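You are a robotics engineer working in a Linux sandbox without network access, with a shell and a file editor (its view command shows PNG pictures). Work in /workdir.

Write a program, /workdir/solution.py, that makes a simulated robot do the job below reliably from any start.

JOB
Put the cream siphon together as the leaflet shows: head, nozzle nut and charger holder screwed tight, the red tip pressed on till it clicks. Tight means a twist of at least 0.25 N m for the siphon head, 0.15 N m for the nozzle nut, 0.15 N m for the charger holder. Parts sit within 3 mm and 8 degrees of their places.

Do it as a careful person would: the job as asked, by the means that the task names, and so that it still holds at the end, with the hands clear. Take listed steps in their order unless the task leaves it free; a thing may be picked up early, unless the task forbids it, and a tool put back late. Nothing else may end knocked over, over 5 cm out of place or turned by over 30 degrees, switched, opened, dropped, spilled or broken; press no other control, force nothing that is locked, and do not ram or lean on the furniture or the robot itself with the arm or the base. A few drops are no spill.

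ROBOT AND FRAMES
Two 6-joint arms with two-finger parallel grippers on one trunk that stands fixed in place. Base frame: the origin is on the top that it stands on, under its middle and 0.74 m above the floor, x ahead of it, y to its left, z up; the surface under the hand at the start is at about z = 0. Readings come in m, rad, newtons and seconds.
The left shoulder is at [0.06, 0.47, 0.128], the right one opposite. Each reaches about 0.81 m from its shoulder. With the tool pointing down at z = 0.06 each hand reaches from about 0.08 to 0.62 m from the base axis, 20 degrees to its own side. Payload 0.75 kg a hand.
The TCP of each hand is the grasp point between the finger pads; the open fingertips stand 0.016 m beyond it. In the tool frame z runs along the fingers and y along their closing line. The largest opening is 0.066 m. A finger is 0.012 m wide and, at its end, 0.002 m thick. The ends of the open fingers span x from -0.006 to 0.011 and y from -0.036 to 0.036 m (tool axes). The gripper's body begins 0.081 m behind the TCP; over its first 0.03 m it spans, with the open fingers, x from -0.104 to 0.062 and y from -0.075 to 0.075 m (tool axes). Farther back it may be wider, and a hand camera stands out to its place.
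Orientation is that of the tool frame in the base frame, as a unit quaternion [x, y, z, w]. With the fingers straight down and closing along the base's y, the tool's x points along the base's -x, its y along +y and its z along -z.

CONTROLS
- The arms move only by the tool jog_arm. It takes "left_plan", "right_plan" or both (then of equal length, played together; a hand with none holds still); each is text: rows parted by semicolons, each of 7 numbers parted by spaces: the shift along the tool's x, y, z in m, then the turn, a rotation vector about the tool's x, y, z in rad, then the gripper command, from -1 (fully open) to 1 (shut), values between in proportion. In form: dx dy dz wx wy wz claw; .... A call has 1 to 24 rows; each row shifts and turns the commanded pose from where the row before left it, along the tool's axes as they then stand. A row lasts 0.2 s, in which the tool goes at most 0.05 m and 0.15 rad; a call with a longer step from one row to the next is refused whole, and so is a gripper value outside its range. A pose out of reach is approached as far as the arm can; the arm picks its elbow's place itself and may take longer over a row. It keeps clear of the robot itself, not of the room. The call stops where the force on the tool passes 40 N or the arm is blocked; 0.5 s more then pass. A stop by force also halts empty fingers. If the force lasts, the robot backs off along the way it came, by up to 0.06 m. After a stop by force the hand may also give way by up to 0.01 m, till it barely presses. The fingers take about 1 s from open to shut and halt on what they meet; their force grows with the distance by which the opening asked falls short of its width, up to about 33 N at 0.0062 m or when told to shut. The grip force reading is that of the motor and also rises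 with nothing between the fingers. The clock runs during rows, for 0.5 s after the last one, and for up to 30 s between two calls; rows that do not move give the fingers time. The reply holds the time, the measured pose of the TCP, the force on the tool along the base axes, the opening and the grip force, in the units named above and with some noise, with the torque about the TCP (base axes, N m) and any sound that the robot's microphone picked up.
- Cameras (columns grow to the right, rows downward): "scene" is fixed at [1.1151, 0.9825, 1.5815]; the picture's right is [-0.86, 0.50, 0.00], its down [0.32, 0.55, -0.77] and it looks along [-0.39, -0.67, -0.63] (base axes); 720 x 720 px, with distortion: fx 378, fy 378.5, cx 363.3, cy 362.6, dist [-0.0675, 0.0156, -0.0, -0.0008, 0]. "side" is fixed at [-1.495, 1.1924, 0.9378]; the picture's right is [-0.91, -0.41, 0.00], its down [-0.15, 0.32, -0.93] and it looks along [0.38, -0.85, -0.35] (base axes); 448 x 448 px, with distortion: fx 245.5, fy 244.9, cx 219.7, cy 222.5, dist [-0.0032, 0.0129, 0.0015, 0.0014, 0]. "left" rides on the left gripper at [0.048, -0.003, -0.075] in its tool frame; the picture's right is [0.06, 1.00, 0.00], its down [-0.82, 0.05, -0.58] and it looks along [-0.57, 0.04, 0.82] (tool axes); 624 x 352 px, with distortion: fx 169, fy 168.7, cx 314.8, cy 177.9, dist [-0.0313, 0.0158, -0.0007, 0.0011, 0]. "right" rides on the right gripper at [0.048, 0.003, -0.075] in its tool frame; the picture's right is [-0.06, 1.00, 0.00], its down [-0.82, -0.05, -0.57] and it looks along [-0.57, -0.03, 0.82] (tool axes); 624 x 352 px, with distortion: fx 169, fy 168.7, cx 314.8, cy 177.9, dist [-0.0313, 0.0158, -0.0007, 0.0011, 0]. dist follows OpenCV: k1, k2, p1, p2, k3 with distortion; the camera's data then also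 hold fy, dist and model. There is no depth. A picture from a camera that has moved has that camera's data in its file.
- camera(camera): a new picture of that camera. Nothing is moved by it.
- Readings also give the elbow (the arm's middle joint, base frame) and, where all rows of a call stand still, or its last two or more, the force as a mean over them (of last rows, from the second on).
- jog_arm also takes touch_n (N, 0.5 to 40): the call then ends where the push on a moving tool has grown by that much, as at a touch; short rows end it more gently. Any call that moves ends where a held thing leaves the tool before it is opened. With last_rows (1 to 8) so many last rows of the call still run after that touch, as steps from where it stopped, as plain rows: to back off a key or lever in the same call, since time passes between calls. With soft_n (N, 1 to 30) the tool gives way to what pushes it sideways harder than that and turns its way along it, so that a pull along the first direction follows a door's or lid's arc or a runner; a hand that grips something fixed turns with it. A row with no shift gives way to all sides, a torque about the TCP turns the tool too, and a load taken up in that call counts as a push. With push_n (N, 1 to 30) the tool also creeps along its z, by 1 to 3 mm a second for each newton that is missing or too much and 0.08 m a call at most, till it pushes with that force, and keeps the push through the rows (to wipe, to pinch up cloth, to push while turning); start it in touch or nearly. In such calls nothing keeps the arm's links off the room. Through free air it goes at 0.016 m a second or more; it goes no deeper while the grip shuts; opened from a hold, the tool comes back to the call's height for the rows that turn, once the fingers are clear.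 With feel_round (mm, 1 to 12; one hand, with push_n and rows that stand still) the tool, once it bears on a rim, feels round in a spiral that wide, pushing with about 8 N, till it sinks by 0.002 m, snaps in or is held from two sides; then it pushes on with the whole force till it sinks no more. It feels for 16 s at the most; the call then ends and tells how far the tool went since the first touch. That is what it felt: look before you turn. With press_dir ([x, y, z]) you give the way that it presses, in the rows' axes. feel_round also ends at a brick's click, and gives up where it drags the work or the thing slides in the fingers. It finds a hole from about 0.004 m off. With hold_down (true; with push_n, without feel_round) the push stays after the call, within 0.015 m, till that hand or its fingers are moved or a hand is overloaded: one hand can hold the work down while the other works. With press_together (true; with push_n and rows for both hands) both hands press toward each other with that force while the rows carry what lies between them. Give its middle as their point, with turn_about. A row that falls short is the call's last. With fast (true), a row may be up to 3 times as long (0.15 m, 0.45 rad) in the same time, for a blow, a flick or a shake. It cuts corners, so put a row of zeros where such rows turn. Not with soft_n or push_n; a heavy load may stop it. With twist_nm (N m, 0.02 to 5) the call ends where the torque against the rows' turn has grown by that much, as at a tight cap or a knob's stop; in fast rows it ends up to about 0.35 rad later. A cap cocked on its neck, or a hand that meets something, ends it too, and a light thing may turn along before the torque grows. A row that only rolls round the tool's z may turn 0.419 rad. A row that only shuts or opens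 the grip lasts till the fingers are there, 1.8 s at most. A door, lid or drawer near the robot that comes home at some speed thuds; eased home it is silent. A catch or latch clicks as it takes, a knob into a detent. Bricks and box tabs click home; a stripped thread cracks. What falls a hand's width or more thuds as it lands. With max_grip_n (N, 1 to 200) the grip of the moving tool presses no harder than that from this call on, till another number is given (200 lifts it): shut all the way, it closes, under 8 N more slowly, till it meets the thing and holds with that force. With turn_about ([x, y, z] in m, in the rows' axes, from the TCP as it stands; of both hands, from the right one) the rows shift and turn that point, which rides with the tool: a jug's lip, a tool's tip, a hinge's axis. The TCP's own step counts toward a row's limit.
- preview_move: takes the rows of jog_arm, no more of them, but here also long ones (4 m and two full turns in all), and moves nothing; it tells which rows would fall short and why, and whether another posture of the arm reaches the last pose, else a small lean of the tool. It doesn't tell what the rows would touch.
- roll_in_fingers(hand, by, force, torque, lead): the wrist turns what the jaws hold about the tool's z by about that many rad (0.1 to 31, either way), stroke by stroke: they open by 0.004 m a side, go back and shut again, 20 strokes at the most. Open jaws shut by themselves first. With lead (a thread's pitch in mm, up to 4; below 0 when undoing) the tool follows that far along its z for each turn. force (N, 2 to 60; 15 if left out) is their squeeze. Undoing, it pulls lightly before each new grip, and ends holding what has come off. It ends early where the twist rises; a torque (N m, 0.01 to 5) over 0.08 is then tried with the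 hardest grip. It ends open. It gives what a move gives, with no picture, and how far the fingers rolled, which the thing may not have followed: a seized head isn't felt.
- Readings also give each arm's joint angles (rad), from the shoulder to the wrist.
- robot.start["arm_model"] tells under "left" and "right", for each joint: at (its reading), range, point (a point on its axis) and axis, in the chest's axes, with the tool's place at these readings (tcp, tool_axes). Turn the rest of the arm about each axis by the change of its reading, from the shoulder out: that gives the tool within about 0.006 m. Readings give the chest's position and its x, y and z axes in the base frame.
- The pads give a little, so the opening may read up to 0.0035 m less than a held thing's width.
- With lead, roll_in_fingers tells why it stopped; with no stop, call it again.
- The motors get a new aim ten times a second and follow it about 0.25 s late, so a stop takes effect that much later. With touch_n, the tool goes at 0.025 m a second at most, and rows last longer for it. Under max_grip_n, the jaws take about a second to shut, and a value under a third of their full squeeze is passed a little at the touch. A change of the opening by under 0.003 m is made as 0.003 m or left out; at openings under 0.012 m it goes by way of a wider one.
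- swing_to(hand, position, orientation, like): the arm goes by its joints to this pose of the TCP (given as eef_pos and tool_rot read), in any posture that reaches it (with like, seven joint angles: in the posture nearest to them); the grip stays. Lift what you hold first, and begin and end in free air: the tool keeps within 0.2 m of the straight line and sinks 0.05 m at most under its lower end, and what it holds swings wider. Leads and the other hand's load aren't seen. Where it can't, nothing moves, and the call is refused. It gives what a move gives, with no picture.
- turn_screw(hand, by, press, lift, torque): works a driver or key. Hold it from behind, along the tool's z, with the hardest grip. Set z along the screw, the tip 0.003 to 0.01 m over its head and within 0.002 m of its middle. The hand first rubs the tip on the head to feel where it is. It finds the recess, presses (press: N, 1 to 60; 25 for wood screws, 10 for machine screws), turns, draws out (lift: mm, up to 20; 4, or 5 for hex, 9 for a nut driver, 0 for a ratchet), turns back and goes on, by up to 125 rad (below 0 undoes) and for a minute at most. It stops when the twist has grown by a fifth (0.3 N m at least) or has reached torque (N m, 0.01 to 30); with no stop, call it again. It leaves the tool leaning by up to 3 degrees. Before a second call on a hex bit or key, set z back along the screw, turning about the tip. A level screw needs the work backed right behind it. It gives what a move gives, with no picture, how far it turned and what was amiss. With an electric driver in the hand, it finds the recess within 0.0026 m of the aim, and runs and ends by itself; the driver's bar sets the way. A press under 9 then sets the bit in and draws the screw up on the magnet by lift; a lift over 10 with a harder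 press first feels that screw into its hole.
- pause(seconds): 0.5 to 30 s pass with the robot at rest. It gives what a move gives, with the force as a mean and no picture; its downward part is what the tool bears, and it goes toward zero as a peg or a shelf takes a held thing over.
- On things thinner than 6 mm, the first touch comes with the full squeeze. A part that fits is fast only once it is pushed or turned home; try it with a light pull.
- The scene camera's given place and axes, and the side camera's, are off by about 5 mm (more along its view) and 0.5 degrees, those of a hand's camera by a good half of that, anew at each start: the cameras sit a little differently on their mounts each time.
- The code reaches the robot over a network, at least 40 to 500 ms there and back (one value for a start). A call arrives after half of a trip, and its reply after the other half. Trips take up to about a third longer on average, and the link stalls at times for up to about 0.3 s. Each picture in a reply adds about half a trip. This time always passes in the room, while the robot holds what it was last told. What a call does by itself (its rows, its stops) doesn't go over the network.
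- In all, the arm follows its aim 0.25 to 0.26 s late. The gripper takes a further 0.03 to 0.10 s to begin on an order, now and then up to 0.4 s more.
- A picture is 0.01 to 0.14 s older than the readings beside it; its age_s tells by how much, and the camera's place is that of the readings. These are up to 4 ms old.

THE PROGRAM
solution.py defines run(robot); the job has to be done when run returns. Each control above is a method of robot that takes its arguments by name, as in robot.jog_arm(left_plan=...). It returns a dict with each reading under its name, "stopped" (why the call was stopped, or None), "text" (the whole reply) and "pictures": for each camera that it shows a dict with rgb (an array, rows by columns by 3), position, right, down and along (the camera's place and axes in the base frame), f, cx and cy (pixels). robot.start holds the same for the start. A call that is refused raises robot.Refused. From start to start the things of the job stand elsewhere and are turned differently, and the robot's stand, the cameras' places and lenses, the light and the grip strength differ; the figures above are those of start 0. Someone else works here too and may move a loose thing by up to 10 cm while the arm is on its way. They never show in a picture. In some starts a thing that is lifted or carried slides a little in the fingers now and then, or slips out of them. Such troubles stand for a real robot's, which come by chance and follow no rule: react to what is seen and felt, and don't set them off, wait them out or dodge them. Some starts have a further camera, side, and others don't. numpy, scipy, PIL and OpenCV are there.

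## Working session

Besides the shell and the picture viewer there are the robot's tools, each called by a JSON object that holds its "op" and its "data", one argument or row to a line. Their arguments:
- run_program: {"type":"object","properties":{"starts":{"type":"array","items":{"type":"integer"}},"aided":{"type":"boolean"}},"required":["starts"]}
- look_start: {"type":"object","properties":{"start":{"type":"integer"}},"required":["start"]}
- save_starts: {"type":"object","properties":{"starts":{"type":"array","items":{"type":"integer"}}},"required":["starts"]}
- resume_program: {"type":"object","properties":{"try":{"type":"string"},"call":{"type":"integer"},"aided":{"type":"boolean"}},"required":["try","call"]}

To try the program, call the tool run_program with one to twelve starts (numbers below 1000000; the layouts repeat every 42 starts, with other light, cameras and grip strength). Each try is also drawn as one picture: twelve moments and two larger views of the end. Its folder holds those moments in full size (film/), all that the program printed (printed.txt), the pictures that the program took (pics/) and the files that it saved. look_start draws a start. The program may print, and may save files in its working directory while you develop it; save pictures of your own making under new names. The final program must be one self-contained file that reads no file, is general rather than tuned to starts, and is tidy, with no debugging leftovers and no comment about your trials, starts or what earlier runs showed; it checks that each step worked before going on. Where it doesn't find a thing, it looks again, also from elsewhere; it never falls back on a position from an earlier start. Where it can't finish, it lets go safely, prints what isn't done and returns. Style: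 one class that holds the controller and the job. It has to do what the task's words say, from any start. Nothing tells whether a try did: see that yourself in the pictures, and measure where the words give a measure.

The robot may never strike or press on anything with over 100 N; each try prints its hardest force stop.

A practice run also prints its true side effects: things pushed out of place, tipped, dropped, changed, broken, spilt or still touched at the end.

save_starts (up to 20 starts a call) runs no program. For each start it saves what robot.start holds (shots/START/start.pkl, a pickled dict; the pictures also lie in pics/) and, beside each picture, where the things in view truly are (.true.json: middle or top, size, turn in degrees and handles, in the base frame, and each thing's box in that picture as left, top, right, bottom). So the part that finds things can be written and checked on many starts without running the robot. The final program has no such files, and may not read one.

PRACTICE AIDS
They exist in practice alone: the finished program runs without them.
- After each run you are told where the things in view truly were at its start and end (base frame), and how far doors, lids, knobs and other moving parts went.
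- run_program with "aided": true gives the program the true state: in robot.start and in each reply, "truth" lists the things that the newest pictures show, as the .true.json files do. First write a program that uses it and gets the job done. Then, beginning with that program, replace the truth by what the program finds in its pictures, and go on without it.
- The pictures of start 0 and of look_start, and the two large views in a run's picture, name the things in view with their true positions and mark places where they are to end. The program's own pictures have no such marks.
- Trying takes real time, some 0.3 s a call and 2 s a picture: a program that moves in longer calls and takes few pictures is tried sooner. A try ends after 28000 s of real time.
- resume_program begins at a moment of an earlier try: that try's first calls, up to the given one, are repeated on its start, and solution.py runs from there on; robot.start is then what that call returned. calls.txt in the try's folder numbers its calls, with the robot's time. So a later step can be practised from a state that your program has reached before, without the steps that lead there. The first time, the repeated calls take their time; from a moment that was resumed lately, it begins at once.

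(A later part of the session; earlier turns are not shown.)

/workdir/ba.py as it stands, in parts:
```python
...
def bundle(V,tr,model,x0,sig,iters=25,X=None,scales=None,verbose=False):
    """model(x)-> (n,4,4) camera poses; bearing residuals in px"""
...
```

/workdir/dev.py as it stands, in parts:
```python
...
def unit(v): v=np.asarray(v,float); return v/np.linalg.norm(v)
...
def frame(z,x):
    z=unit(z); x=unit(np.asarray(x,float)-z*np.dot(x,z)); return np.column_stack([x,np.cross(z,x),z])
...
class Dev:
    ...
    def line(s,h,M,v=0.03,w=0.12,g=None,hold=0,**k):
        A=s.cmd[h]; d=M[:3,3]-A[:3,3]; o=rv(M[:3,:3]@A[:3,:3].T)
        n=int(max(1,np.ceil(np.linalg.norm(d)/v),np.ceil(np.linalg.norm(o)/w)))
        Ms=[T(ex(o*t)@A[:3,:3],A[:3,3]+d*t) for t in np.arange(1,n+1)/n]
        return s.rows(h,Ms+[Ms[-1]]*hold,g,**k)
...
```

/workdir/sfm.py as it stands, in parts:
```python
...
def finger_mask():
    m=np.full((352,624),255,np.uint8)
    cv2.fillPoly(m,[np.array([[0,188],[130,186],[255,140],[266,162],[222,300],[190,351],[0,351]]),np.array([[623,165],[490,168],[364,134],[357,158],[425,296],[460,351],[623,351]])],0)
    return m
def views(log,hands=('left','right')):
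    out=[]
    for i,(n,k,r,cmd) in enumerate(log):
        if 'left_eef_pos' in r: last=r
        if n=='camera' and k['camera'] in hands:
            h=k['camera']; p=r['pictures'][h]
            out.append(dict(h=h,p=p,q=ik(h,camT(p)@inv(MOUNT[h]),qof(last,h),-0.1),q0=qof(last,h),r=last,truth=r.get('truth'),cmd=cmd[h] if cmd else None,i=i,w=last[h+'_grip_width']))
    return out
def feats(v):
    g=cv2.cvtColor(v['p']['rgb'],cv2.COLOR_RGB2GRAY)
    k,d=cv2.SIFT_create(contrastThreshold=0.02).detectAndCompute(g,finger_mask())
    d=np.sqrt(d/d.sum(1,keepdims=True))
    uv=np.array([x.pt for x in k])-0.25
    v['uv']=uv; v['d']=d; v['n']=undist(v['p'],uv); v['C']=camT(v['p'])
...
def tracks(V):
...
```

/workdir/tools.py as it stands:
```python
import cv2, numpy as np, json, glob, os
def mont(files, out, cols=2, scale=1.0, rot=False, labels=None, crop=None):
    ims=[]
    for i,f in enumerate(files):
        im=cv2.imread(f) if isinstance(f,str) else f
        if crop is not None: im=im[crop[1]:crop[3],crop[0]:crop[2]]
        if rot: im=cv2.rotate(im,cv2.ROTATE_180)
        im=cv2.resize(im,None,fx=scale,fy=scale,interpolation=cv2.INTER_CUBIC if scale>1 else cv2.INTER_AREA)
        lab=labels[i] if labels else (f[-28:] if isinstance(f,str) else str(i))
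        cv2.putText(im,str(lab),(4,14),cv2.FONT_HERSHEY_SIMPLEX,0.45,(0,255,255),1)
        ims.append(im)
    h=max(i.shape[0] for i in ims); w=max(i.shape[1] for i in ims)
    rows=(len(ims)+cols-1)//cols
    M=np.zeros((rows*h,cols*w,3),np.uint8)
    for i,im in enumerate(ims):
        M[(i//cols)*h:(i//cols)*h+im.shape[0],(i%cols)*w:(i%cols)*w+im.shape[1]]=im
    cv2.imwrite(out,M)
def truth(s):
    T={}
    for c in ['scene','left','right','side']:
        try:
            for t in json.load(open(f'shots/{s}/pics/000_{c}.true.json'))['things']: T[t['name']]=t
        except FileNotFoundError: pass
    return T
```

{"op": "run_program", "data": {
  "starts": [0],
  "aided": true
}}

```text
start 0: the program ran to its end; ended at 339 s after 133 calls; force stops 0; side effects: none; picture: runs/005_start0/film.png
truly, at the start (base frame, m): siphon bottle middle [0.345, 0.006, 0.08], turned 127.0 degrees; head gasket middle [0.459, 0.153, 0.016], turned -120.0 degrees; valve piston middle [0.177, 0.066, 0.013], turned 128.0 degrees; gas charger middle [0.367, -0.209, 0.042], turned -59.0 degrees; siphon head middle [0.236, 0.008, 0.033], turned -165.0 degrees; nozzle nut middle [0.22, -0.08, 0.022], turned -169.0 degrees; charger holder middle [0.347, -0.087, 0.024], turned -78.0 degrees; tulip tip middle [0.17, -0.073, 0.019], turned -107.0 degrees; siphon parts board middle [0.302, -0.035, 0.014], turned -106.0 degrees; siphon leaflet middle [0.597, -0.032, 0.133], turned -100.0 degrees
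truly, at the end (base frame, m): siphon bottle middle [0.345, 0.006, 0.08], turned 127.0 degrees; head gasket middle [0.459, 0.153, 0.016], turned -120.0 degrees; valve piston middle [0.177, 0.066, 0.013], turned 128.0 degrees; gas charger middle [0.367, -0.209, 0.042], turned -59.0 degrees; siphon head middle [0.236, 0.008, 0.033], turned -165.0 degrees; nozzle nut middle [0.221, -0.086, 0.021], turned -76.0 degrees; charger holder middle [0.347, -0.091, 0.023], turned -81.0 degrees; tulip tip middle [0.166, -0.072, 0.019], turned 175.0 degrees; siphon parts board middle [0.302, -0.035, 0.014], turned -106.0 degrees; siphon leaflet middle [0.597, -0.032, 0.133], turned -100.0 degrees; green staff t-shirt middle [0.458, 0.451, 0.04], its own corners (two of the hem, then the upper outer ends) [[0.504, 0.334, 0.002], [0.343, 0.486, 0.002], [0.345, 0.468, 0.019], [0.51, 0.444, 0.001]], the middle of its top edge [0.395, 0.518, 0.011], 14% lying open
```

```bash
cd /workdir; ls; ls runs/005_start0; python3 -c "
from tools import *
f=sorted(glob.glob('runs/005_start0/pics/*right.png'))
print(len(f))
mont(f[1:6],'v/a.png',cols=2,scale=1.3,rot=True)
mont(f[6:],'v/b.png',cols=4,scale=1.1,rot=True,crop=(140,30,490,290))
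"
```

```text
__pycache__
ba.py
dev.py
pics
runs
sfm.py
shots
solution.py
start0
t1.py
tools.py
v
calls.txt
film
film.png
log.pkl
pics
printed.txt
solution.py
25
```

View /workdir/v/a.png

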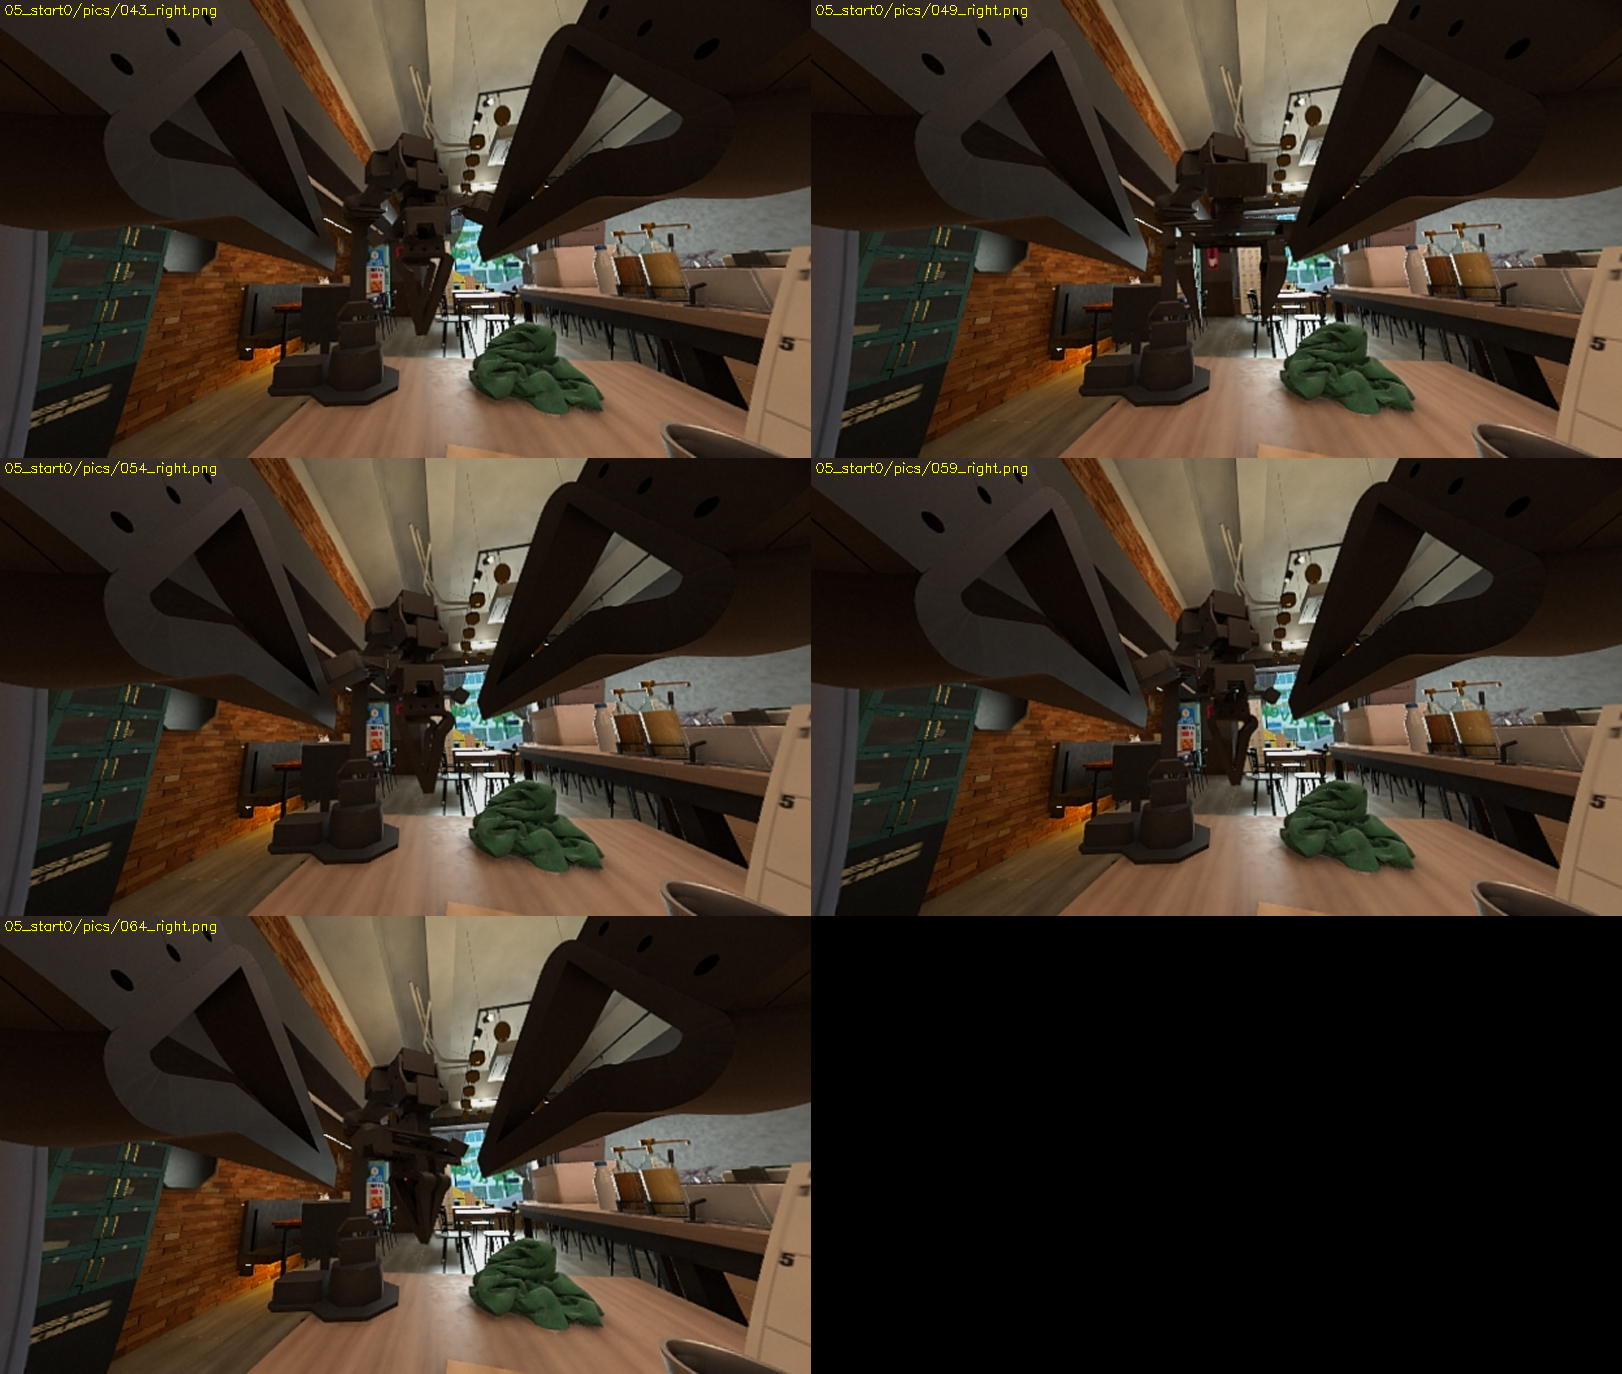

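View /workdir/v/b.png

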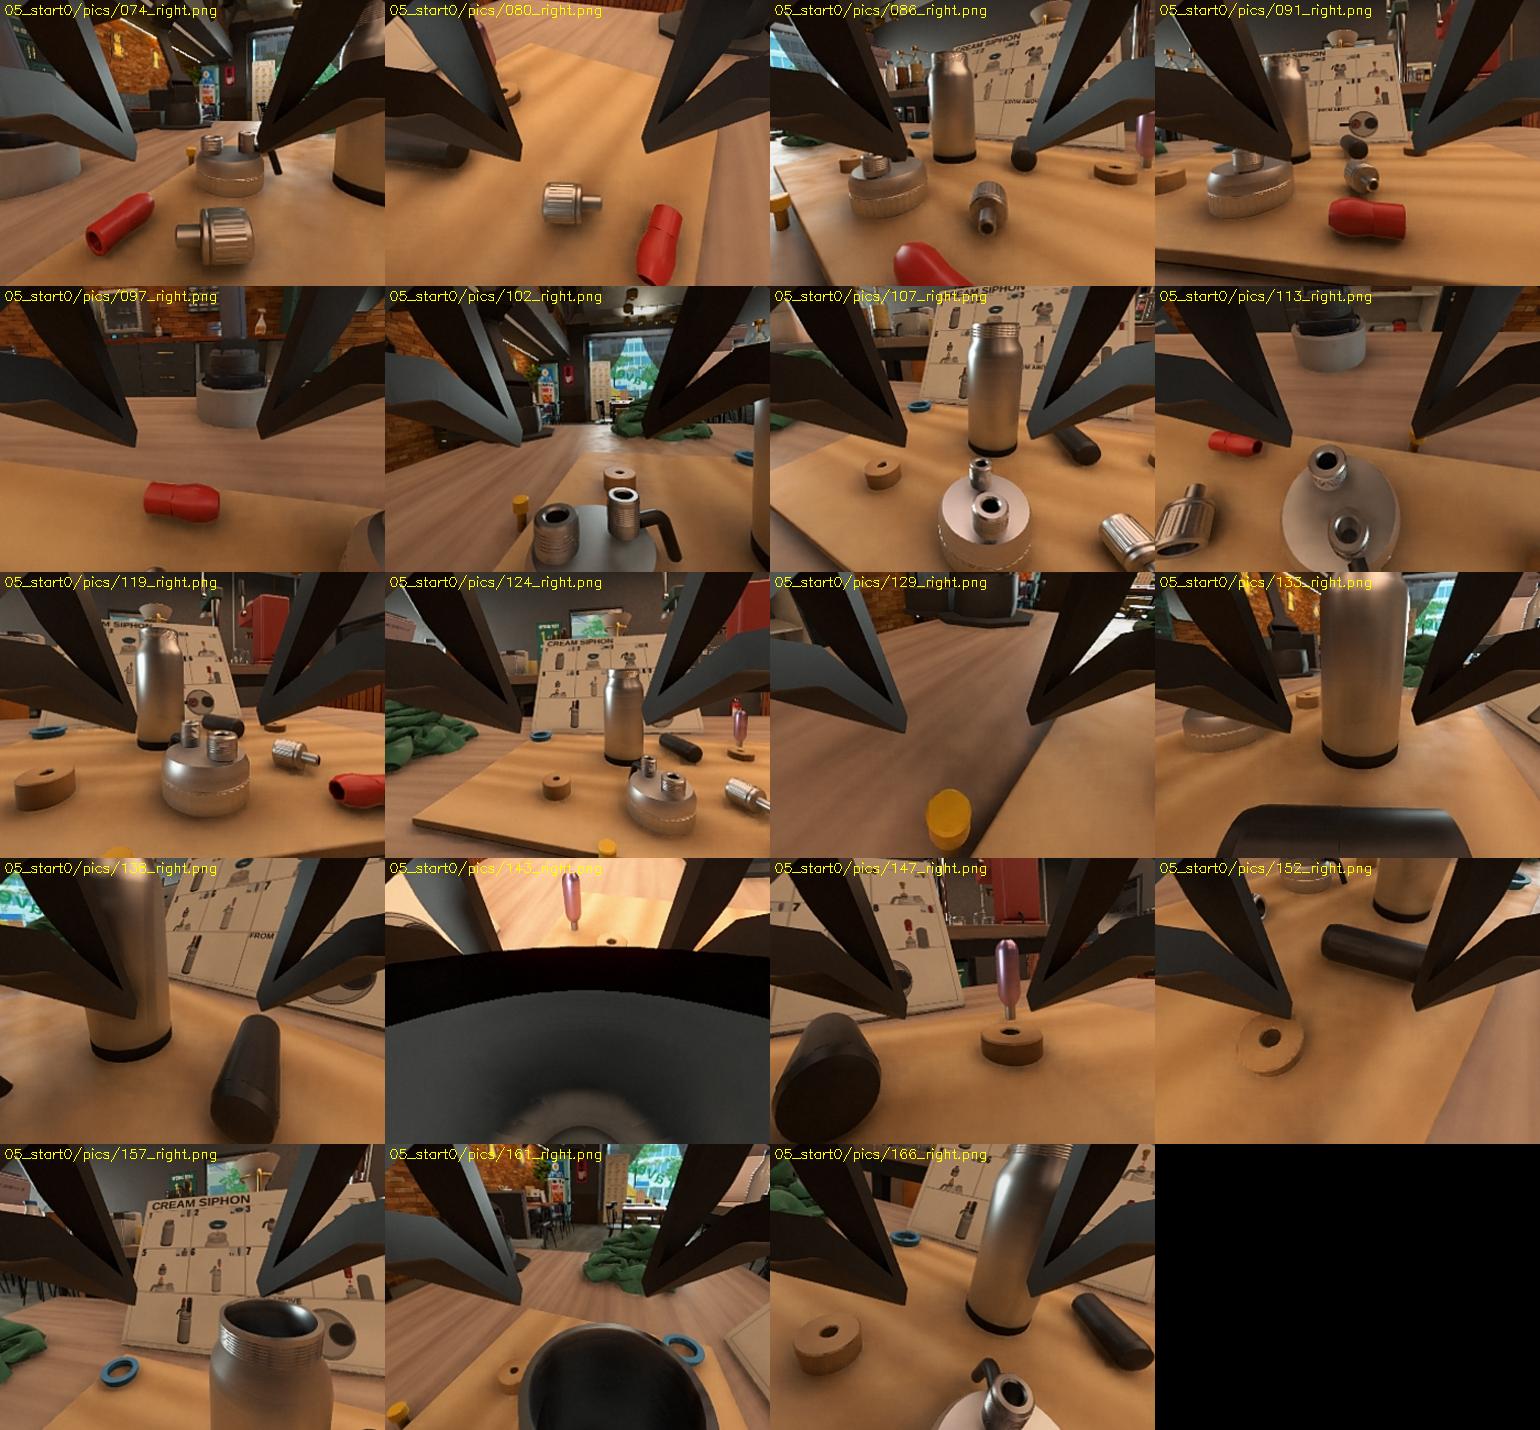

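```bash
cd /workdir; cat > t2.py <<'EOF'
from ba import *
V=[]
for run in ['004','005']:
    log=pickle.load(open(f'runs/{run}_start0/log.pkl','rb')); W=views(log)
    for v in W: v['run']=run
    V+=W
U=[v for v in V if v['w']>0.06]
for v in U: feats(v)
tr=tracks(U); n=len(U); print(n,len(tr))
def cam(v,x,dq=0):
    o=x[:12] if v['h']=='left' else x[12:24]
    return fk(v['h'],v['q']+o[:6]+dq)@T(ex(o[9:12]),o[6:9])@MOUNT[v['h']]
def model(x): return np.array([cam(v,x) for v in U])
sig=np.tile(np.r_[[0.04]*6,[0.003]*3,[0.006]*3],2)
x,X,e,sd,ci,pi=bundle(U,tr,model,np.zeros(24),sig,iters=18)
print(np.median(e),np.mean(e<1)); print(x.reshape(-1,6)*1000); print(sd.reshape(-1,6)*1000)
print([(i,U[i]['h'][0],int((ci==i).sum()),round(float(np.median(e[ci==i])),2)) for i in range(n) if (ci==i).any()])
for v in V: v['C']=cam(v,x); [v.pop(k,None) for k in ('d','uv','n')]
pickle.dump((V,x),open('cal0.pkl','wb'))
EOF
time python3 t2.py 2>&1 | tail -20
```

```text
/workdir/dev.py:15: RuntimeWarning: invalid value encountered in divide
  def unit(v): v=np.asarray(v,float); return v/np.linalg.norm(v)
77 1970
0.16781863765542468 0.851503156092864
[[ -4.123    0.0738  -1.2305   8.3507  20.4316  15.2634]
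 [  1.2451   1.7507   5.21    -2.6734   1.5319  -0.3432]
 [ 19.7836   6.81    -2.9659 -50.9183   6.0478 -52.0105]
 [  0.9694   2.9932   1.4254   0.4373   1.3277  -1.1702]]
[[0.2066 0.4864 0.6057 0.2075 0.4093 5.9395]
 [0.0841 0.0905 0.1421 0.27   0.2741 5.9336]
 [0.2059 0.3314 0.2557 0.1123 0.1148 5.9349]
 [0.0489 0.0485 0.0788 0.1481 0.1702 5.9335]]
[(0, 'r', 117, 0.25), (1, 'r', 104, 0.19), (2, 'r', 108, 0.19), (3, 'r', 109, 0.38), (4, 'r', 152, 0.3), (5, 'r', 86, 0.35), (6, 'r', 108, 0.29), (7, 'r', 87, 0.38), (8, 'r', 117, 0.31), (9, 'r', 65, 0.33), (10, 'r', 76, 0.41), (11, 'r', 71, 0.54), (12, 'r', 145, 0.45), (13, 'r', 112, 0.31), (14, 'r', 152, 0.24), (15, 'r', 62, 0.31), (16, 'r', 144, 0.23), (17, 'r', 130, 0.23), (18, 'r', 65, 0.35), (19, 'r', 82, 0.31), (20, 'r', 115, 0.42), (21, 'r', 113, 0.24), (22, 'r', 127, 0.32), (23, 'r', 44, 0.51), (24, 'r', 146, 0.28), (25, 'r', 151, 0.3), (26, 'r', 168, 0.25), (27, 'r', 62, 0.59), (28, 'r', 119, 0.32), (29, 'r', 36, 0.32), (30, 'r', 31, 0.21), (31, 'r', 24, 0.74), (32, 'r', 76, 0.22), (33, 'r', 59, 0.31), (34, 'r', 8, 0.72), (35, 'r', 115, 0.26), (36, 'r', 118, 0.28), (37, 'r', 29, 0.14), (38, 'l', 75, 0.32), (39, 'l', 107, 0.2), (40, 'l', 56, 0.38), (41, 'l', 154, 0.37), (42, 'l', 112, 0.23), (43, 'l', 146, 0.24), (44, 'l', 70, 0.28), (45, 'l', 139, 0.41), (46, 'l', 76, 0.4), (47, 'l', 157, 0.21), (48, 'l', 119, 0.25), (49, 'l', 101, 0.28), (50, 'r', 663, 0.08), (51, 'l', 92, 0.35), (52, 'r', 667, 0.07), (53, 'l', 64, 0.54), (54, 'r', 733, 0.06), (55, 'l', 27, 1.13), (56, 'r', 699, 0.06), (57, 'r', 727, 0.07), (58, 'r', 27, 0.32), (59, 'r', 50, 0.2), (60, 'r', 30, 0.27), (61, 'r', 41, 0.26), (63, 'r', 64, 0.21), (64, 'r', 58, 0.29), (65, 'r', 1, 3.11), (66, 'r', 23, 0.65), (67, 'r', 52, 0.39), (68, 'r', 26, 0.16), (69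, 'r', 7, 0.16), (70, 'r', 39, 0.39), (71, 'r', 35, 0.15), (72, 'r', 11, 0.17), (74, 'r', 111, 0.24), (75, 'r', 79, 0.28), (76, 'r', 76, 0.22)]
real	0m23.539s
user	0m40.752s
sys	0m1.961s
```

```bash
cd /workdir; cat > geo.py <<'EOF'
from sfm import *
from tools import mont
def proj(v,P,C=None):
    C=v['C'] if C is None else C; p=v['p']; X=(P-C[:3,3])@C[:3,:3]; z=np.maximum(X[...,2],1e-4)
    x,y=X[...,0]/z,X[...,1]/z; r=np.minimum(x*x+y*y,9); k=p['dist']; g=1+k[0]*r+k[1]*r*r
    return np.stack([p['f']*(x*g+2*k[2]*x*y+k[3]*(r+2*x*x))+p['cx'],p['fy']*(y*g+k[2]*(r+2*y*y)+2*k[3]*x*y)+p['cy']],-1)
def unwarp(v,c,a,hw,z0,z1,s=8,gain=1.3):
    a=unit(a); d=c-v['C'][:3,3]; r=unit(np.cross(d,a))
    U,Z=np.meshgrid(np.arange(-hw*s,hw*s+1)/s,np.arange(z1*s,z0*s-1,-1)/s)
    uv=proj(v,c+(U[...,None]*r+Z[...,None]*a)*1e-3).astype(np.float32)
    im=cv2.remap(v['p']['rgb'][...,::-1].copy(),uv[...,0],uv[...,1],cv2.INTER_CUBIC); im=np.clip(255*(im/255.)**0.75*1.05,0,255).astype(np.uint8)
    for z in range(int(np.ceil(z0/5))*5,z1+1,5):
        y=int((z1-z)*s); cv2.line(im,(0,y),(10,y),(0,255,255),1); cv2.putText(im,str(z),(12,y+4),0,0.35,(0,255,255),1)
        for u in range(-hw//5*5,hw+1,5): cv2.circle(im,(int((u+hw)*s),y),1,(0,255,0) if u else (255,255,0),-1)
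    el=np.degrees(np.arcsin(-unit(d)@a)); cv2.putText(im,'el %.0f d %.0f'%(el,1000*np.linalg.norm(d)),(40,14),0,0.45,(255,255,255),1)
    return im
EOF
python3 - <<'EOF'
from geo import *
V,x=pickle.load(open('cal0.pkl','rb'))
R=[v for v in V if v['run']=='005' and v['h']=='right'][5:]
def tr(v,n): return np.array([t for t in v['truth'] if t['name']==n][0]['centre'])
Z=np.array([0,0,1.]); ims=[]
for i in [0,5,8]: ims.append(unwarp(R[i],np.array([0.2265,0.0055,0.01]),Z,45,-8,55,s=6))
ims.append(unwarp(R[16],np.array([0.345,0.006,0.01]),Z,45,95,158,s=6))
ims.append(unwarp(R[6],np.array([0.345,0.006,0.01]),Z,45,95,158,s=6))
ims.append(unwarp(R[11],np.array([0.345,0.006,0.01]),Z,45,-18,45,s=6))
mont(ims,'v/a.png',cols=3,labels=['']*9)
ims=[]
ims.append(unwarp(R[14],np.array([0.367,-0.209,0.01]),Z,18,-5,70,s=7))
ims.append(unwarp(R[5],np.array([0.177,0.066,0.0]),Z,18,-15,60,s=7))
ims.append(unwarp(R[0],tr(R[0],'nozzle nut'),[-1,-0.19,0],18,-35,40,s=7))
ims.append(unwarp(R[1],tr(R[1],'nozzle nut'),[-1,-0.19,0],18,-35,40,s=7))
ims.append(unwarp(R[3],tr(R[3],'tulip tip'),[0.27,1,0],18,-35,40,s=7))
ims.append(unwarp(R[4],tr(R[4],'tulip tip'),[0.27,1,0],18,-35,40,s=7))
mont(ims,'v/b.png',cols=6,labels=['']*9)
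EOF
```

```text
(no output)
```

View /workdir/v/a.png

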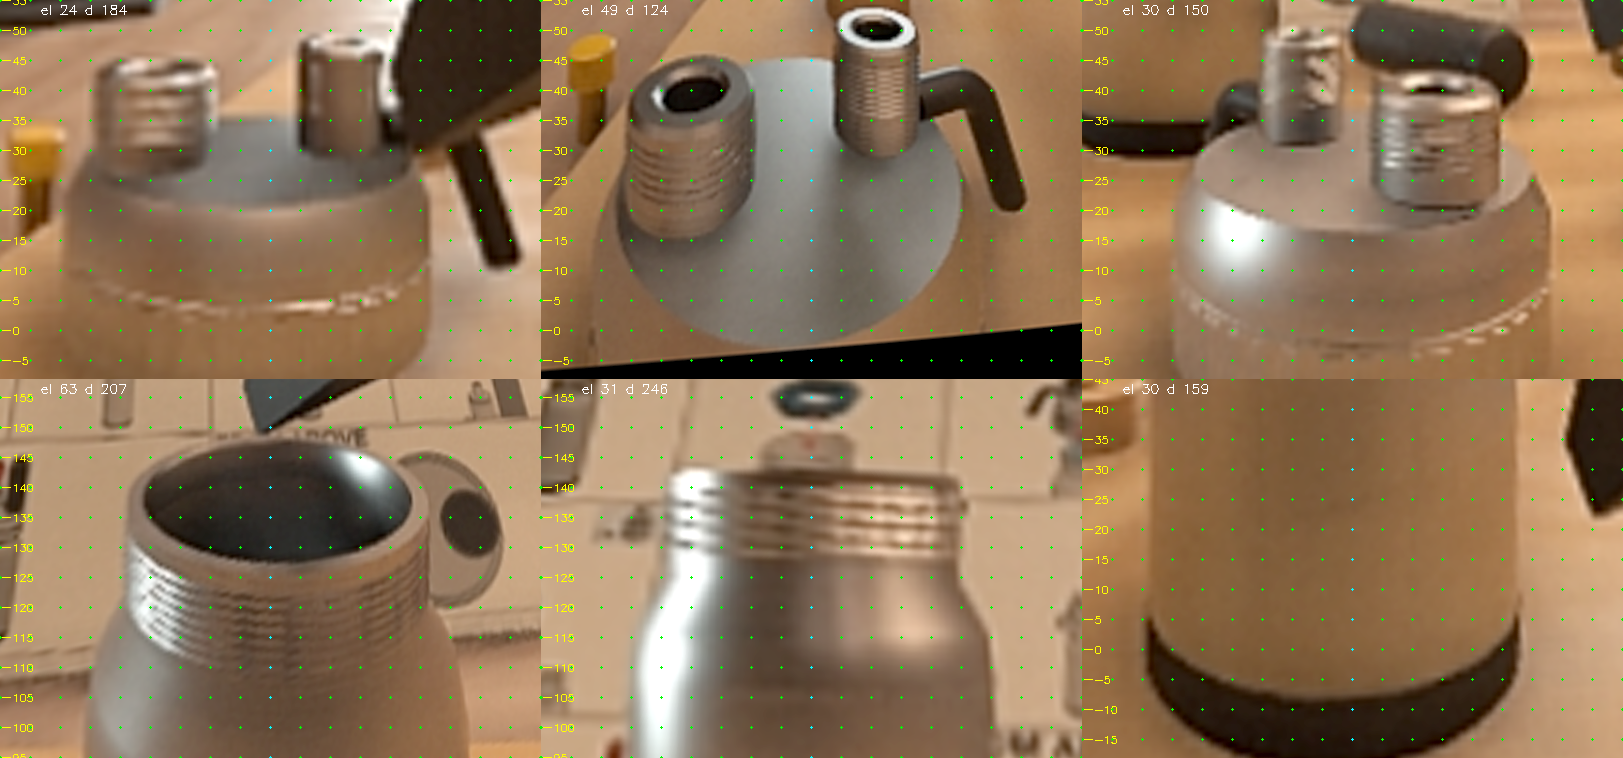

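View /workdir/v/b.png

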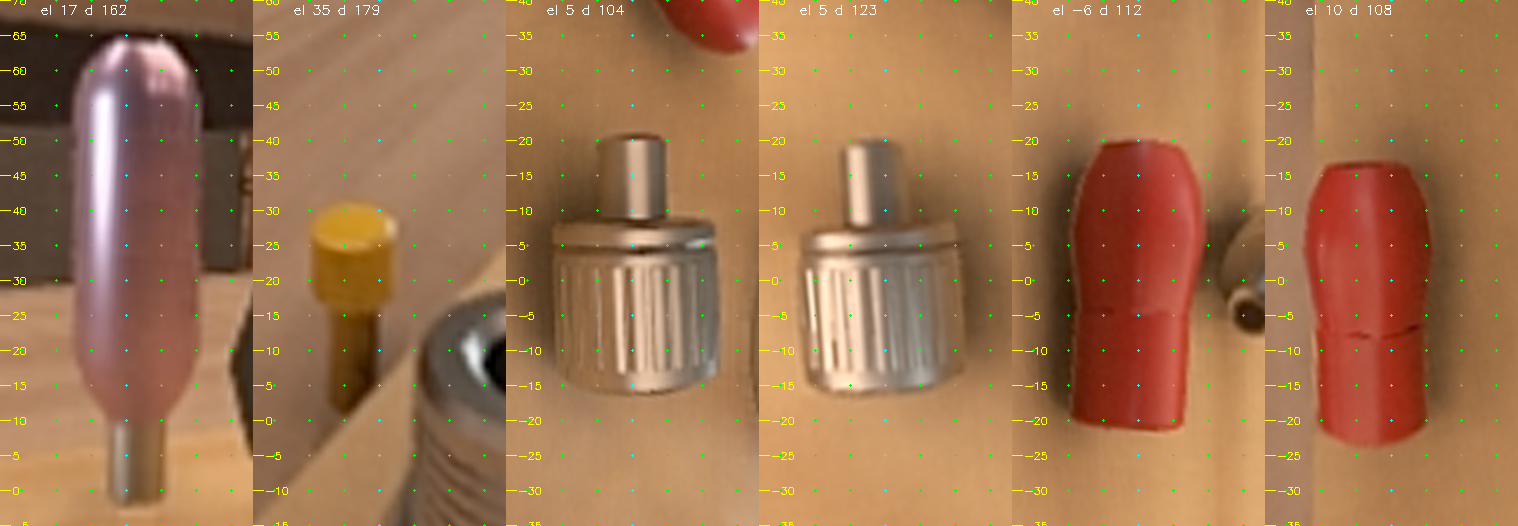

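```bash
cd /workdir; cat > fit.py <<'EOF'
from geo import *
# closed profiles (r, z, crease weight), counter-clockwise, in mm
SH={
 'bottle':[((0,0),[(0,0,0),(30,0,1),(30,7,1),(29.8,107,0),(28.6,114,0),(24.6,124,0),(24.6,127,0),(25,128,0),(25,140,1),(22,140,1),(22,124,0),(27,108,0),(27,8,0),(0,8,0)])],
 'head':[((0,0),[(0,22,0),(25.5,22,0),(25.5,0,1),(30,0,1),(30,15,0.5),(29.3,16,0),(29,22,0),(26,29,1),(0,29,0)]),
         ((16,0),[(4,25,0),(7,25,0),(7,29,0.5),(7,46,1),(5.2,46,0.5),(4,44.5,1)]),
         ((-14,0),[(5,25,0),(10,25,0),(10,29,0.5),(10,42,1),(7,42,0.5),(5,40,1)])],
 'piston':[((0,0),[(0,0,0),(3.5,0,1),(3.5,17,0),(6,17,1),(6,26,1),(0,26,0)])],
 'charger':[((0,0),[(0,0,0),(4,0,1),(4,10,0.5),(7,14.5,0),(8.9,20,0),(8.9,56,0),(7.3,61,0),(4.2,64,0.5),(0,64,0)])],
 'nut':[((0,0),[(7.5,0,1),(11.4,0,1),(11.4,18,0.5),(11,22,1),(4.5,22,0.5),(4.5,34,1),(3,34,1),(3,18,0),(7.5,18,0)])],
 'tip':[((0,0),[(4.8,0,1),(8,0,1),(8,15,0),(9.3,25,0),(8.4,33,0),(6,38,1),(4.6,38,1)])],
 'holder':[((0,0),[(10.5,0,1),(13.5,0,1),(13.5,66,0),(11,73,1),(0,73,0),(0,69,0),(10.5,69,0)])],
 'gasket':[((0,0),[(16,0,1),(20,0,1),(21,8,0),(23.5,8,1),(23.5,11,1),(16,11,1)])],
}
def build(spec):
    out=[]
    for at,prof in spec:
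        P=np.array(prof,float); poly=P[:,:2]; m=np.concatenate([poly,poly[::-1]*[-1,1]])
        im=np.zeros((int(poly[:,1].max()*4)+48,int(poly[:,0].max()*8)+48),np.uint8); o=np.array([im.shape[1]//2,24])
        for s in (1,-1): cv2.fillPoly(im,[np.round((poly*[s,1]*4+o)*16).astype(np.int32)],1,shift=4)
        depth=cv2.distanceTransform(im,cv2.DIST_L2,5)[:,o[0]:]/4
        d=np.roll(poly,-1,0)-poly; n=np.c_[d[:,1],-d[:,0]]; n/=np.linalg.norm(n,axis=1)[:,None]+1e-9
        out.append(dict(at=np.r_[at,0.0],poly=poly,w=P[:,2],n=n,depth=depth))
    return out
def hidden(model,P,C,tol=0.55):
    d=C-P; L=np.linalg.norm(d,axis=1,keepdims=True); t=np.minimum(np.r_[0.7*1.32**np.arange(9),np.arange(8,150,2.5)],L)
    Q=P[:,None]+d[:,None]/L[:,None]*t[...,None]; out=np.zeros(len(P),bool)
    for s in model:
        D=s['depth']; i=np.clip(Q[...,2]*4+24.5,0,D.shape[0]-1).astype(int); j=np.minimum(np.hypot(Q[...,0]-s['at'][0],Q[...,1]-s['at'][1])*4+.5,D.shape[1]-1).astype(int)
        out|=(D[i,j]>tol).any(1)
    return out
def outline(model,C,step):
    """points (mm), tangents, outward normals, contour flag, weight, (solid, vertex, fraction, angle)"""
    P=[];Tn=[];N=[];F=[];W=[];I=[]
    for k,s in enumerate(model):
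        c=C-s['at']; rho=np.hypot(c[0],c[1]); ph=np.arctan2(c[1],c[0]); poly=s['poly']; m=len(poly)
        for i,(r,z) in enumerate(poly):
            if r<=0: continue
            n0,n1=s['n'][i-1],s['n'][i]; a=ph+np.linspace(-np.pi,np.pi,max(8,int(2*np.pi*r/step)),endpoint=False)+0.01
            dr=rho*np.cos(a-ph)-r; dz=c[2]-z; f0=n0[0]*dr+n0[1]*dz>0; f1=n1[0]*dr+n1[1]*dz>0
            cont=(f0!=f1)&(n0[0]*n1[1]-n0[1]*n1[0]>0); ok=cont|((s['w'][i]>0)&f0&f1); a=a[ok]; e=np.c_[np.cos(a),np.sin(a),0*a]; nm=n0+n1
            P.append(s['at']+e*r+[0,0,z]); Tn.append(np.c_[-e[:,1],e[:,0],0*a]); N.append(e*nm[0]+[0,0,nm[1]]); F.append(cont[ok]); W.append(np.where(cont[ok],1,s['w'][i])); I.append(np.c_[0*a+k,0*a+i,0*a,a])
            r2,z2=poly[(i+1)%m]
            if n1[0]>0.05 and r2>0:
                co=(r-n1[1]*(c[2]-z)/n1[0])/max(rho,1e-6)
                if abs(co)<1:
                    n=max(1,int(round(np.hypot(r2-r,z2-z)/step))); t=(np.arange(n)+.5)/n
                    for sg in (1,-1):
                        a=ph+sg*np.arccos(co); e=np.array([np.cos(a),np.sin(a),0])
                        P.append(s['at']+np.outer(r+(r2-r)*t,e)+np.outer(z+(z2-z)*t,[0,0,1])); Tn.append(np.tile(e*(r2-r)+[0,0,z2-z],(n,1))); N.append(np.tile(e*n1[0]+[0,0,n1[1]],(n,1))); F.append(np.ones(n,bool)); W.append(np.ones(n)); I.append(np.c_[0*t+k,0*t+i,t,0*t+a])
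    P,Tn,N,F,W,I=map(np.concatenate,(P,Tn,N,F,W,I)); ok=~hidden(model,P,C)
    return P[ok],Tn[ok]/np.linalg.norm(Tn[ok],axis=1)[:,None],N[ok],F[ok],W[ok],I[ok]
def measure(model,M,v,R=4,px=2.0):
    C=(inv(M)@v['C'])[:3,3]*1000; mid=M[:3,3]+M[:3,2]*model[0]['poly'][:,1].max()/2000
    d=np.linalg.norm(mid-v['C'][:3,3]); P,Tn,N,F,W,I=outline(model,C,px*d*1000/169)
    Pw=P@M[:3,:3].T/1000+M[:3,3]; uv=proj(v,Pw); t=proj(v,Pw+Tn@M[:3,:3].T*1e-4)-uv; tl=np.linalg.norm(t,axis=1); t/=tl[:,None]+1e-12
    n=np.c_[-t[:,1],t[:,0]]; n*=np.sign(((proj(v,Pw+N@M[:3,:3].T*1e-4)-uv)*n).sum(1)+1e-12)[:,None]
    ok=(uv>3).all(1)&(uv<[620,348]).all(1)&((Pw-v['C'][:3,3])@v['C'][:3,2]>0.02); ij=np.clip(uv,0,[623,351]).astype(int)
    ok&=(v['mask'][ij[:,1],ij[:,0]]>0)|((Pw-v['C'][:3,3])@v['C'][:3,2]<0.05)
    if ok.sum()<5: return None
    P,Pw,uv,t,n,F,W,I=P[ok],Pw[ok],uv[ok],t[ok],n[ok],F[ok],W[ok],I[ok]
    s=np.arange(-2*R-2,2*R+3)*0.5; c=0
    for k in (-1,0,1):
        g=(uv[:,None]+n[:,None]*s[None,:,None]+t[:,None]*k*0.8).astype(np.float32); c=c+cv2.remap(v['f'],g[...,0],g[...,1],cv2.INTER_CUBIC,borderMode=cv2.BORDER_REPLICATE)/3
    G=np.linalg.norm(c[:,2:]-c[:,:-2],axis=2); g0,g1,g2=G[:,:-2],G[:,1:-1],G[:,2:]
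    pk=(g1>=g0)&(g1>g2); off=s[2:-2]+0.25*(g2-g0)/np.maximum(2*g1-g0-g2,1e-6)*pk
    st=np.where(pk,g1*g1/(g1*g1+6**2),0); j=np.argsort(-st,1)[:,:5]
    return dict(P=P,Pw=Pw,uv=uv,n=n,off=np.take_along_axis(off,j,1),st=np.take_along_axis(st,j,1),W=W,F=F,I=I,v=v)
def prep(v):
    v['f']=cv2.GaussianBlur(v['p']['rgb'].astype(np.float32),(0,0),0.5); v['mask']=finger_mask(); return v
def solve(J,off,st,W,sig,prior,sigmas):
    x=np.zeros(J.shape[1])
    for s in sigmas:
        r=off-(J@x)[:,None]; p=st*np.exp(-0.5*(r/s)**2); p/=p.sum(1,keepdims=True)+0.15
        w=p.sum(1)*W/s**2*0.5; b=(p*off).sum(1)*W/s**2*0.5
        H=J.T@(J*w[:,None])+np.diag(1/sig**2); x=np.linalg.solve(H,J.T@b-prior/sig**2)
    r=off-(J@x)[:,None]; return x,H,(st*np.exp(-0.5*(r/0.6)**2)).max(1)
def pjac(m,M):
    v=m['v']; G=np.stack([((proj(v,m['Pw']+e*1e-5)-m['uv'])*m['n']).sum(1)/1e-5 for e in np.eye(3)],1)
    return G,np.c_[G,np.cross(m['Pw']-M[:3,3],G)]
def fit(model,M,Vs,sig,R=(5,3,2)):
    sig=np.array(sig,float); tot=np.zeros(6)
    for r in R:
        ms=[m for m in (measure(model,M,v,r) for v in Vs) if m]
        if not ms: return M,0,None
        J=np.concatenate([pjac(m,M)[1] for m in ms]); cat=lambda k:np.concatenate([m[k] for m in ms])
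        x,H,sc=solve(J,cat('off'),cat('st'),cat('W'),sig,tot,np.geomspace(r*0.6,max(0.5,r*0.2),10)); tot+=x
        M=T(ex(x[3:])@M[:3,:3],M[:3,3]+x[:3])
    return M,np.average(sc,weights=cat('W')),H
def draw(model,M,v,size=330,pad=1.5):
    m=measure(model,M,v,2,1.5)
    if m is None: return np.zeros((size,size,3),np.uint8)
    c=(m['uv'].min(0)+m['uv'].max(0))/2; h=max(np.ptp(m['uv'],axis=0).max()*pad/2,15); k=size/2/h
    im=cv2.warpAffine(v['p']['rgb'][...,::-1].copy(),np.array([[-k,0,size/2+k*c[0]],[0,-k,size/2+k*c[1]]]),(size,size),flags=cv2.INTER_CUBIC)
    im=np.clip(255*(im/255.)**0.8,0,255).astype(np.uint8)
    for u,f in zip(m['uv'],m['F']): cv2.circle(im,tuple(np.round((size/2-k*(u-c))*8).astype(int)),7,(0,255,0) if f else (255,255,0),-1,cv2.LINE_AA,3)
    return im
def axis_pose(p,a,x=(1,0,0.01)): return T(frame(a,x),p)
EOF
cat > t3.py <<'EOF'
from fit import *
V,x=pickle.load(open('cal0.pkl','rb')); V=[prep(v) for v in V if v['w']>0.06]
def sel(p,dmax,run=None):
    out=[]
    for v in V:
        uv=proj(v,p); d=np.linalg.norm(p-v['C'][:3,3])
        if d<dmax and (run is None or v['run']==run) and 20<uv[0]<600 and 15<uv[1]<335 and v['mask'][int(uv[1]),int(uv[0])] and (p-v['C'][:3,3])@v['C'][:3,2]>0.7*d: out.append((d,v))
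    return [v for d,v in sorted(out,key=lambda a:a[0])]
Z=[0,0,1.]
INIT={'bottle':(axis_pose([0.345,0.006,0.01],Z),0.1,0.4),'head':(T(rz(np.radians(15)),[0.2265,0.0055,0.01]),0.03,0.25),'piston':(axis_pose([0.177,0.066,0],Z),0.02,0.3),'charger':(axis_pose([0.367,-0.209,0.01],Z),0.03,0.3),'gasket':(axis_pose([0.459,0.153,0.01],Z),0.005,0.4)}
if __name__=='__main__':
    ims=[]; res={}
    for n,(M,zc,dm) in INIT.items():
        mod=build(SH[n]); Vs=sel(M[:3,3]+[0,0,zc],dm)
        M2,sc,H=fit(mod,M,Vs,[0.01,0.01,0.01,0.002,0.002,0.3 if n=='head' else 1e-4]); res[n]=M2
        print(n,len(Vs),round(sc,2),(M2[:3,3]-M[:3,3])*1000,rv(M2[:3,:3]))
        for v in Vs[:14]:
            M3,s3,H=fit(mod,M2,[v],[0.002]*3+[1e-4]*3,R=(3,2)); d=M3[:3,3]-M2[:3,3]; u=unit(M2[:3,3]+[0,0,zc]-v['C'][:3,3]); print('%s(%.1f %.1f %.1f)'%(v['h'][0],*((d-u*(d@u))*1000)),end=' ')
        print(); ims+=[draw(mod,M2,v,300) for v in Vs[:5]]
    mont(ims,'v/a.png',cols=5,labels=['']*50); pickle.dump(res,open('poses0.pkl','wb'))
EOF
time python3 t3.py
```

```text
bottle 37 0.62 [-2.4197  0.0825  0.9089] [ 0.0024  0.0054 -0.    ]
r(0.2 -0.1 0.2) r(-1.1 -0.0 -0.2) r(-0.3 0.2 0.2) r(0.0 0.0 -0.0) r(0.3 -0.3 1.0) r(-0.0 -0.2 -0.0) r(-0.1 -0.2 -0.1) r(-0.1 -0.2 -0.1) r(0.4 -0.2 0.3) r(0.0 -0.1 0.3) r(0.0 -0.2 -0.1) r(0.3 -0.2 -0.1) r(-0.2 -0.3 -0.2) r(0.4 -0.4 0.3) 
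head 9 0.45 [-2.7771 -0.1852  1.4592] [0.005  0.0028 0.2843]
r(-0.3 -0.7 0.2) r(-0.2 -0.3 -0.4) r(-0.5 -0.2 -0.2) r(-0.1 0.0 -0.1) r(-0.3 -0.2 -0.5) r(-0.3 -0.1 -0.1) r(-0.2 0.6 0.0) r(-1.5 -0.1 -0.1) r(-0.4 0.1 -0.7) 
piston 12 0.32 [-0.797  -0.7372 -0.041 ] [-0.0004 -0.0019 -0.    ]
r(0.1 0.2 0.0) r(-1.2 -0.4 -0.6) r(0.7 -0.7 -0.3) r(0.6 0.7 1.0) r(-0.2 -0.1 -0.2) r(1.4 -0.1 -0.1) r(-3.1 -0.2 1.7) l(-0.8 0.2 -0.1) l(-1.2 0.7 0.2) l(-1.4 0.6 -0.1) r(-1.4 0.1 0.1) r(-1.4 0.0 0.1) 
charger 9 0.84 [-1.6775 -0.4254 -0.3621] [0.0014 0.0006 0.    ]
r(-0.0 -0.1 -0.0) r(-0.1 -0.0 -0.1) r(-0.4 -0.1 0.1) r(0.2 0.1 0.0) r(0.4 -0.2 0.1) r(0.1 0.1 0.0) r(0.0 -0.1 0.0) r(0.2 0.3 0.3) r(-0.2 -0.1 -0.0) 
gasket 15 0.77 [-2.8787  1.1511  0.6482] [0.0005 0.0026 0.    ]
r(-0.2 0.1 -0.1) r(0.0 0.1 0.1) r(0.1 -0.3 -0.1) r(-0.1 0.2 0.0) l(0.1 0.1 0.0) l(0.4 0.0 0.1) l(0.2 0.0 0.1) r(-0.2 0.5 0.1) r(0.0 -0.0 0.1) r(-0.3 -0.3 -0.4) r(0.1 -0.1 0.2) l(-0.3 -0.3 -0.2) r(-0.0 0.1 0.1) r(-0.3 -0.3 -0.5) 
real	0m2.217s
user	0m2.026s
sys	0m0.296s
```

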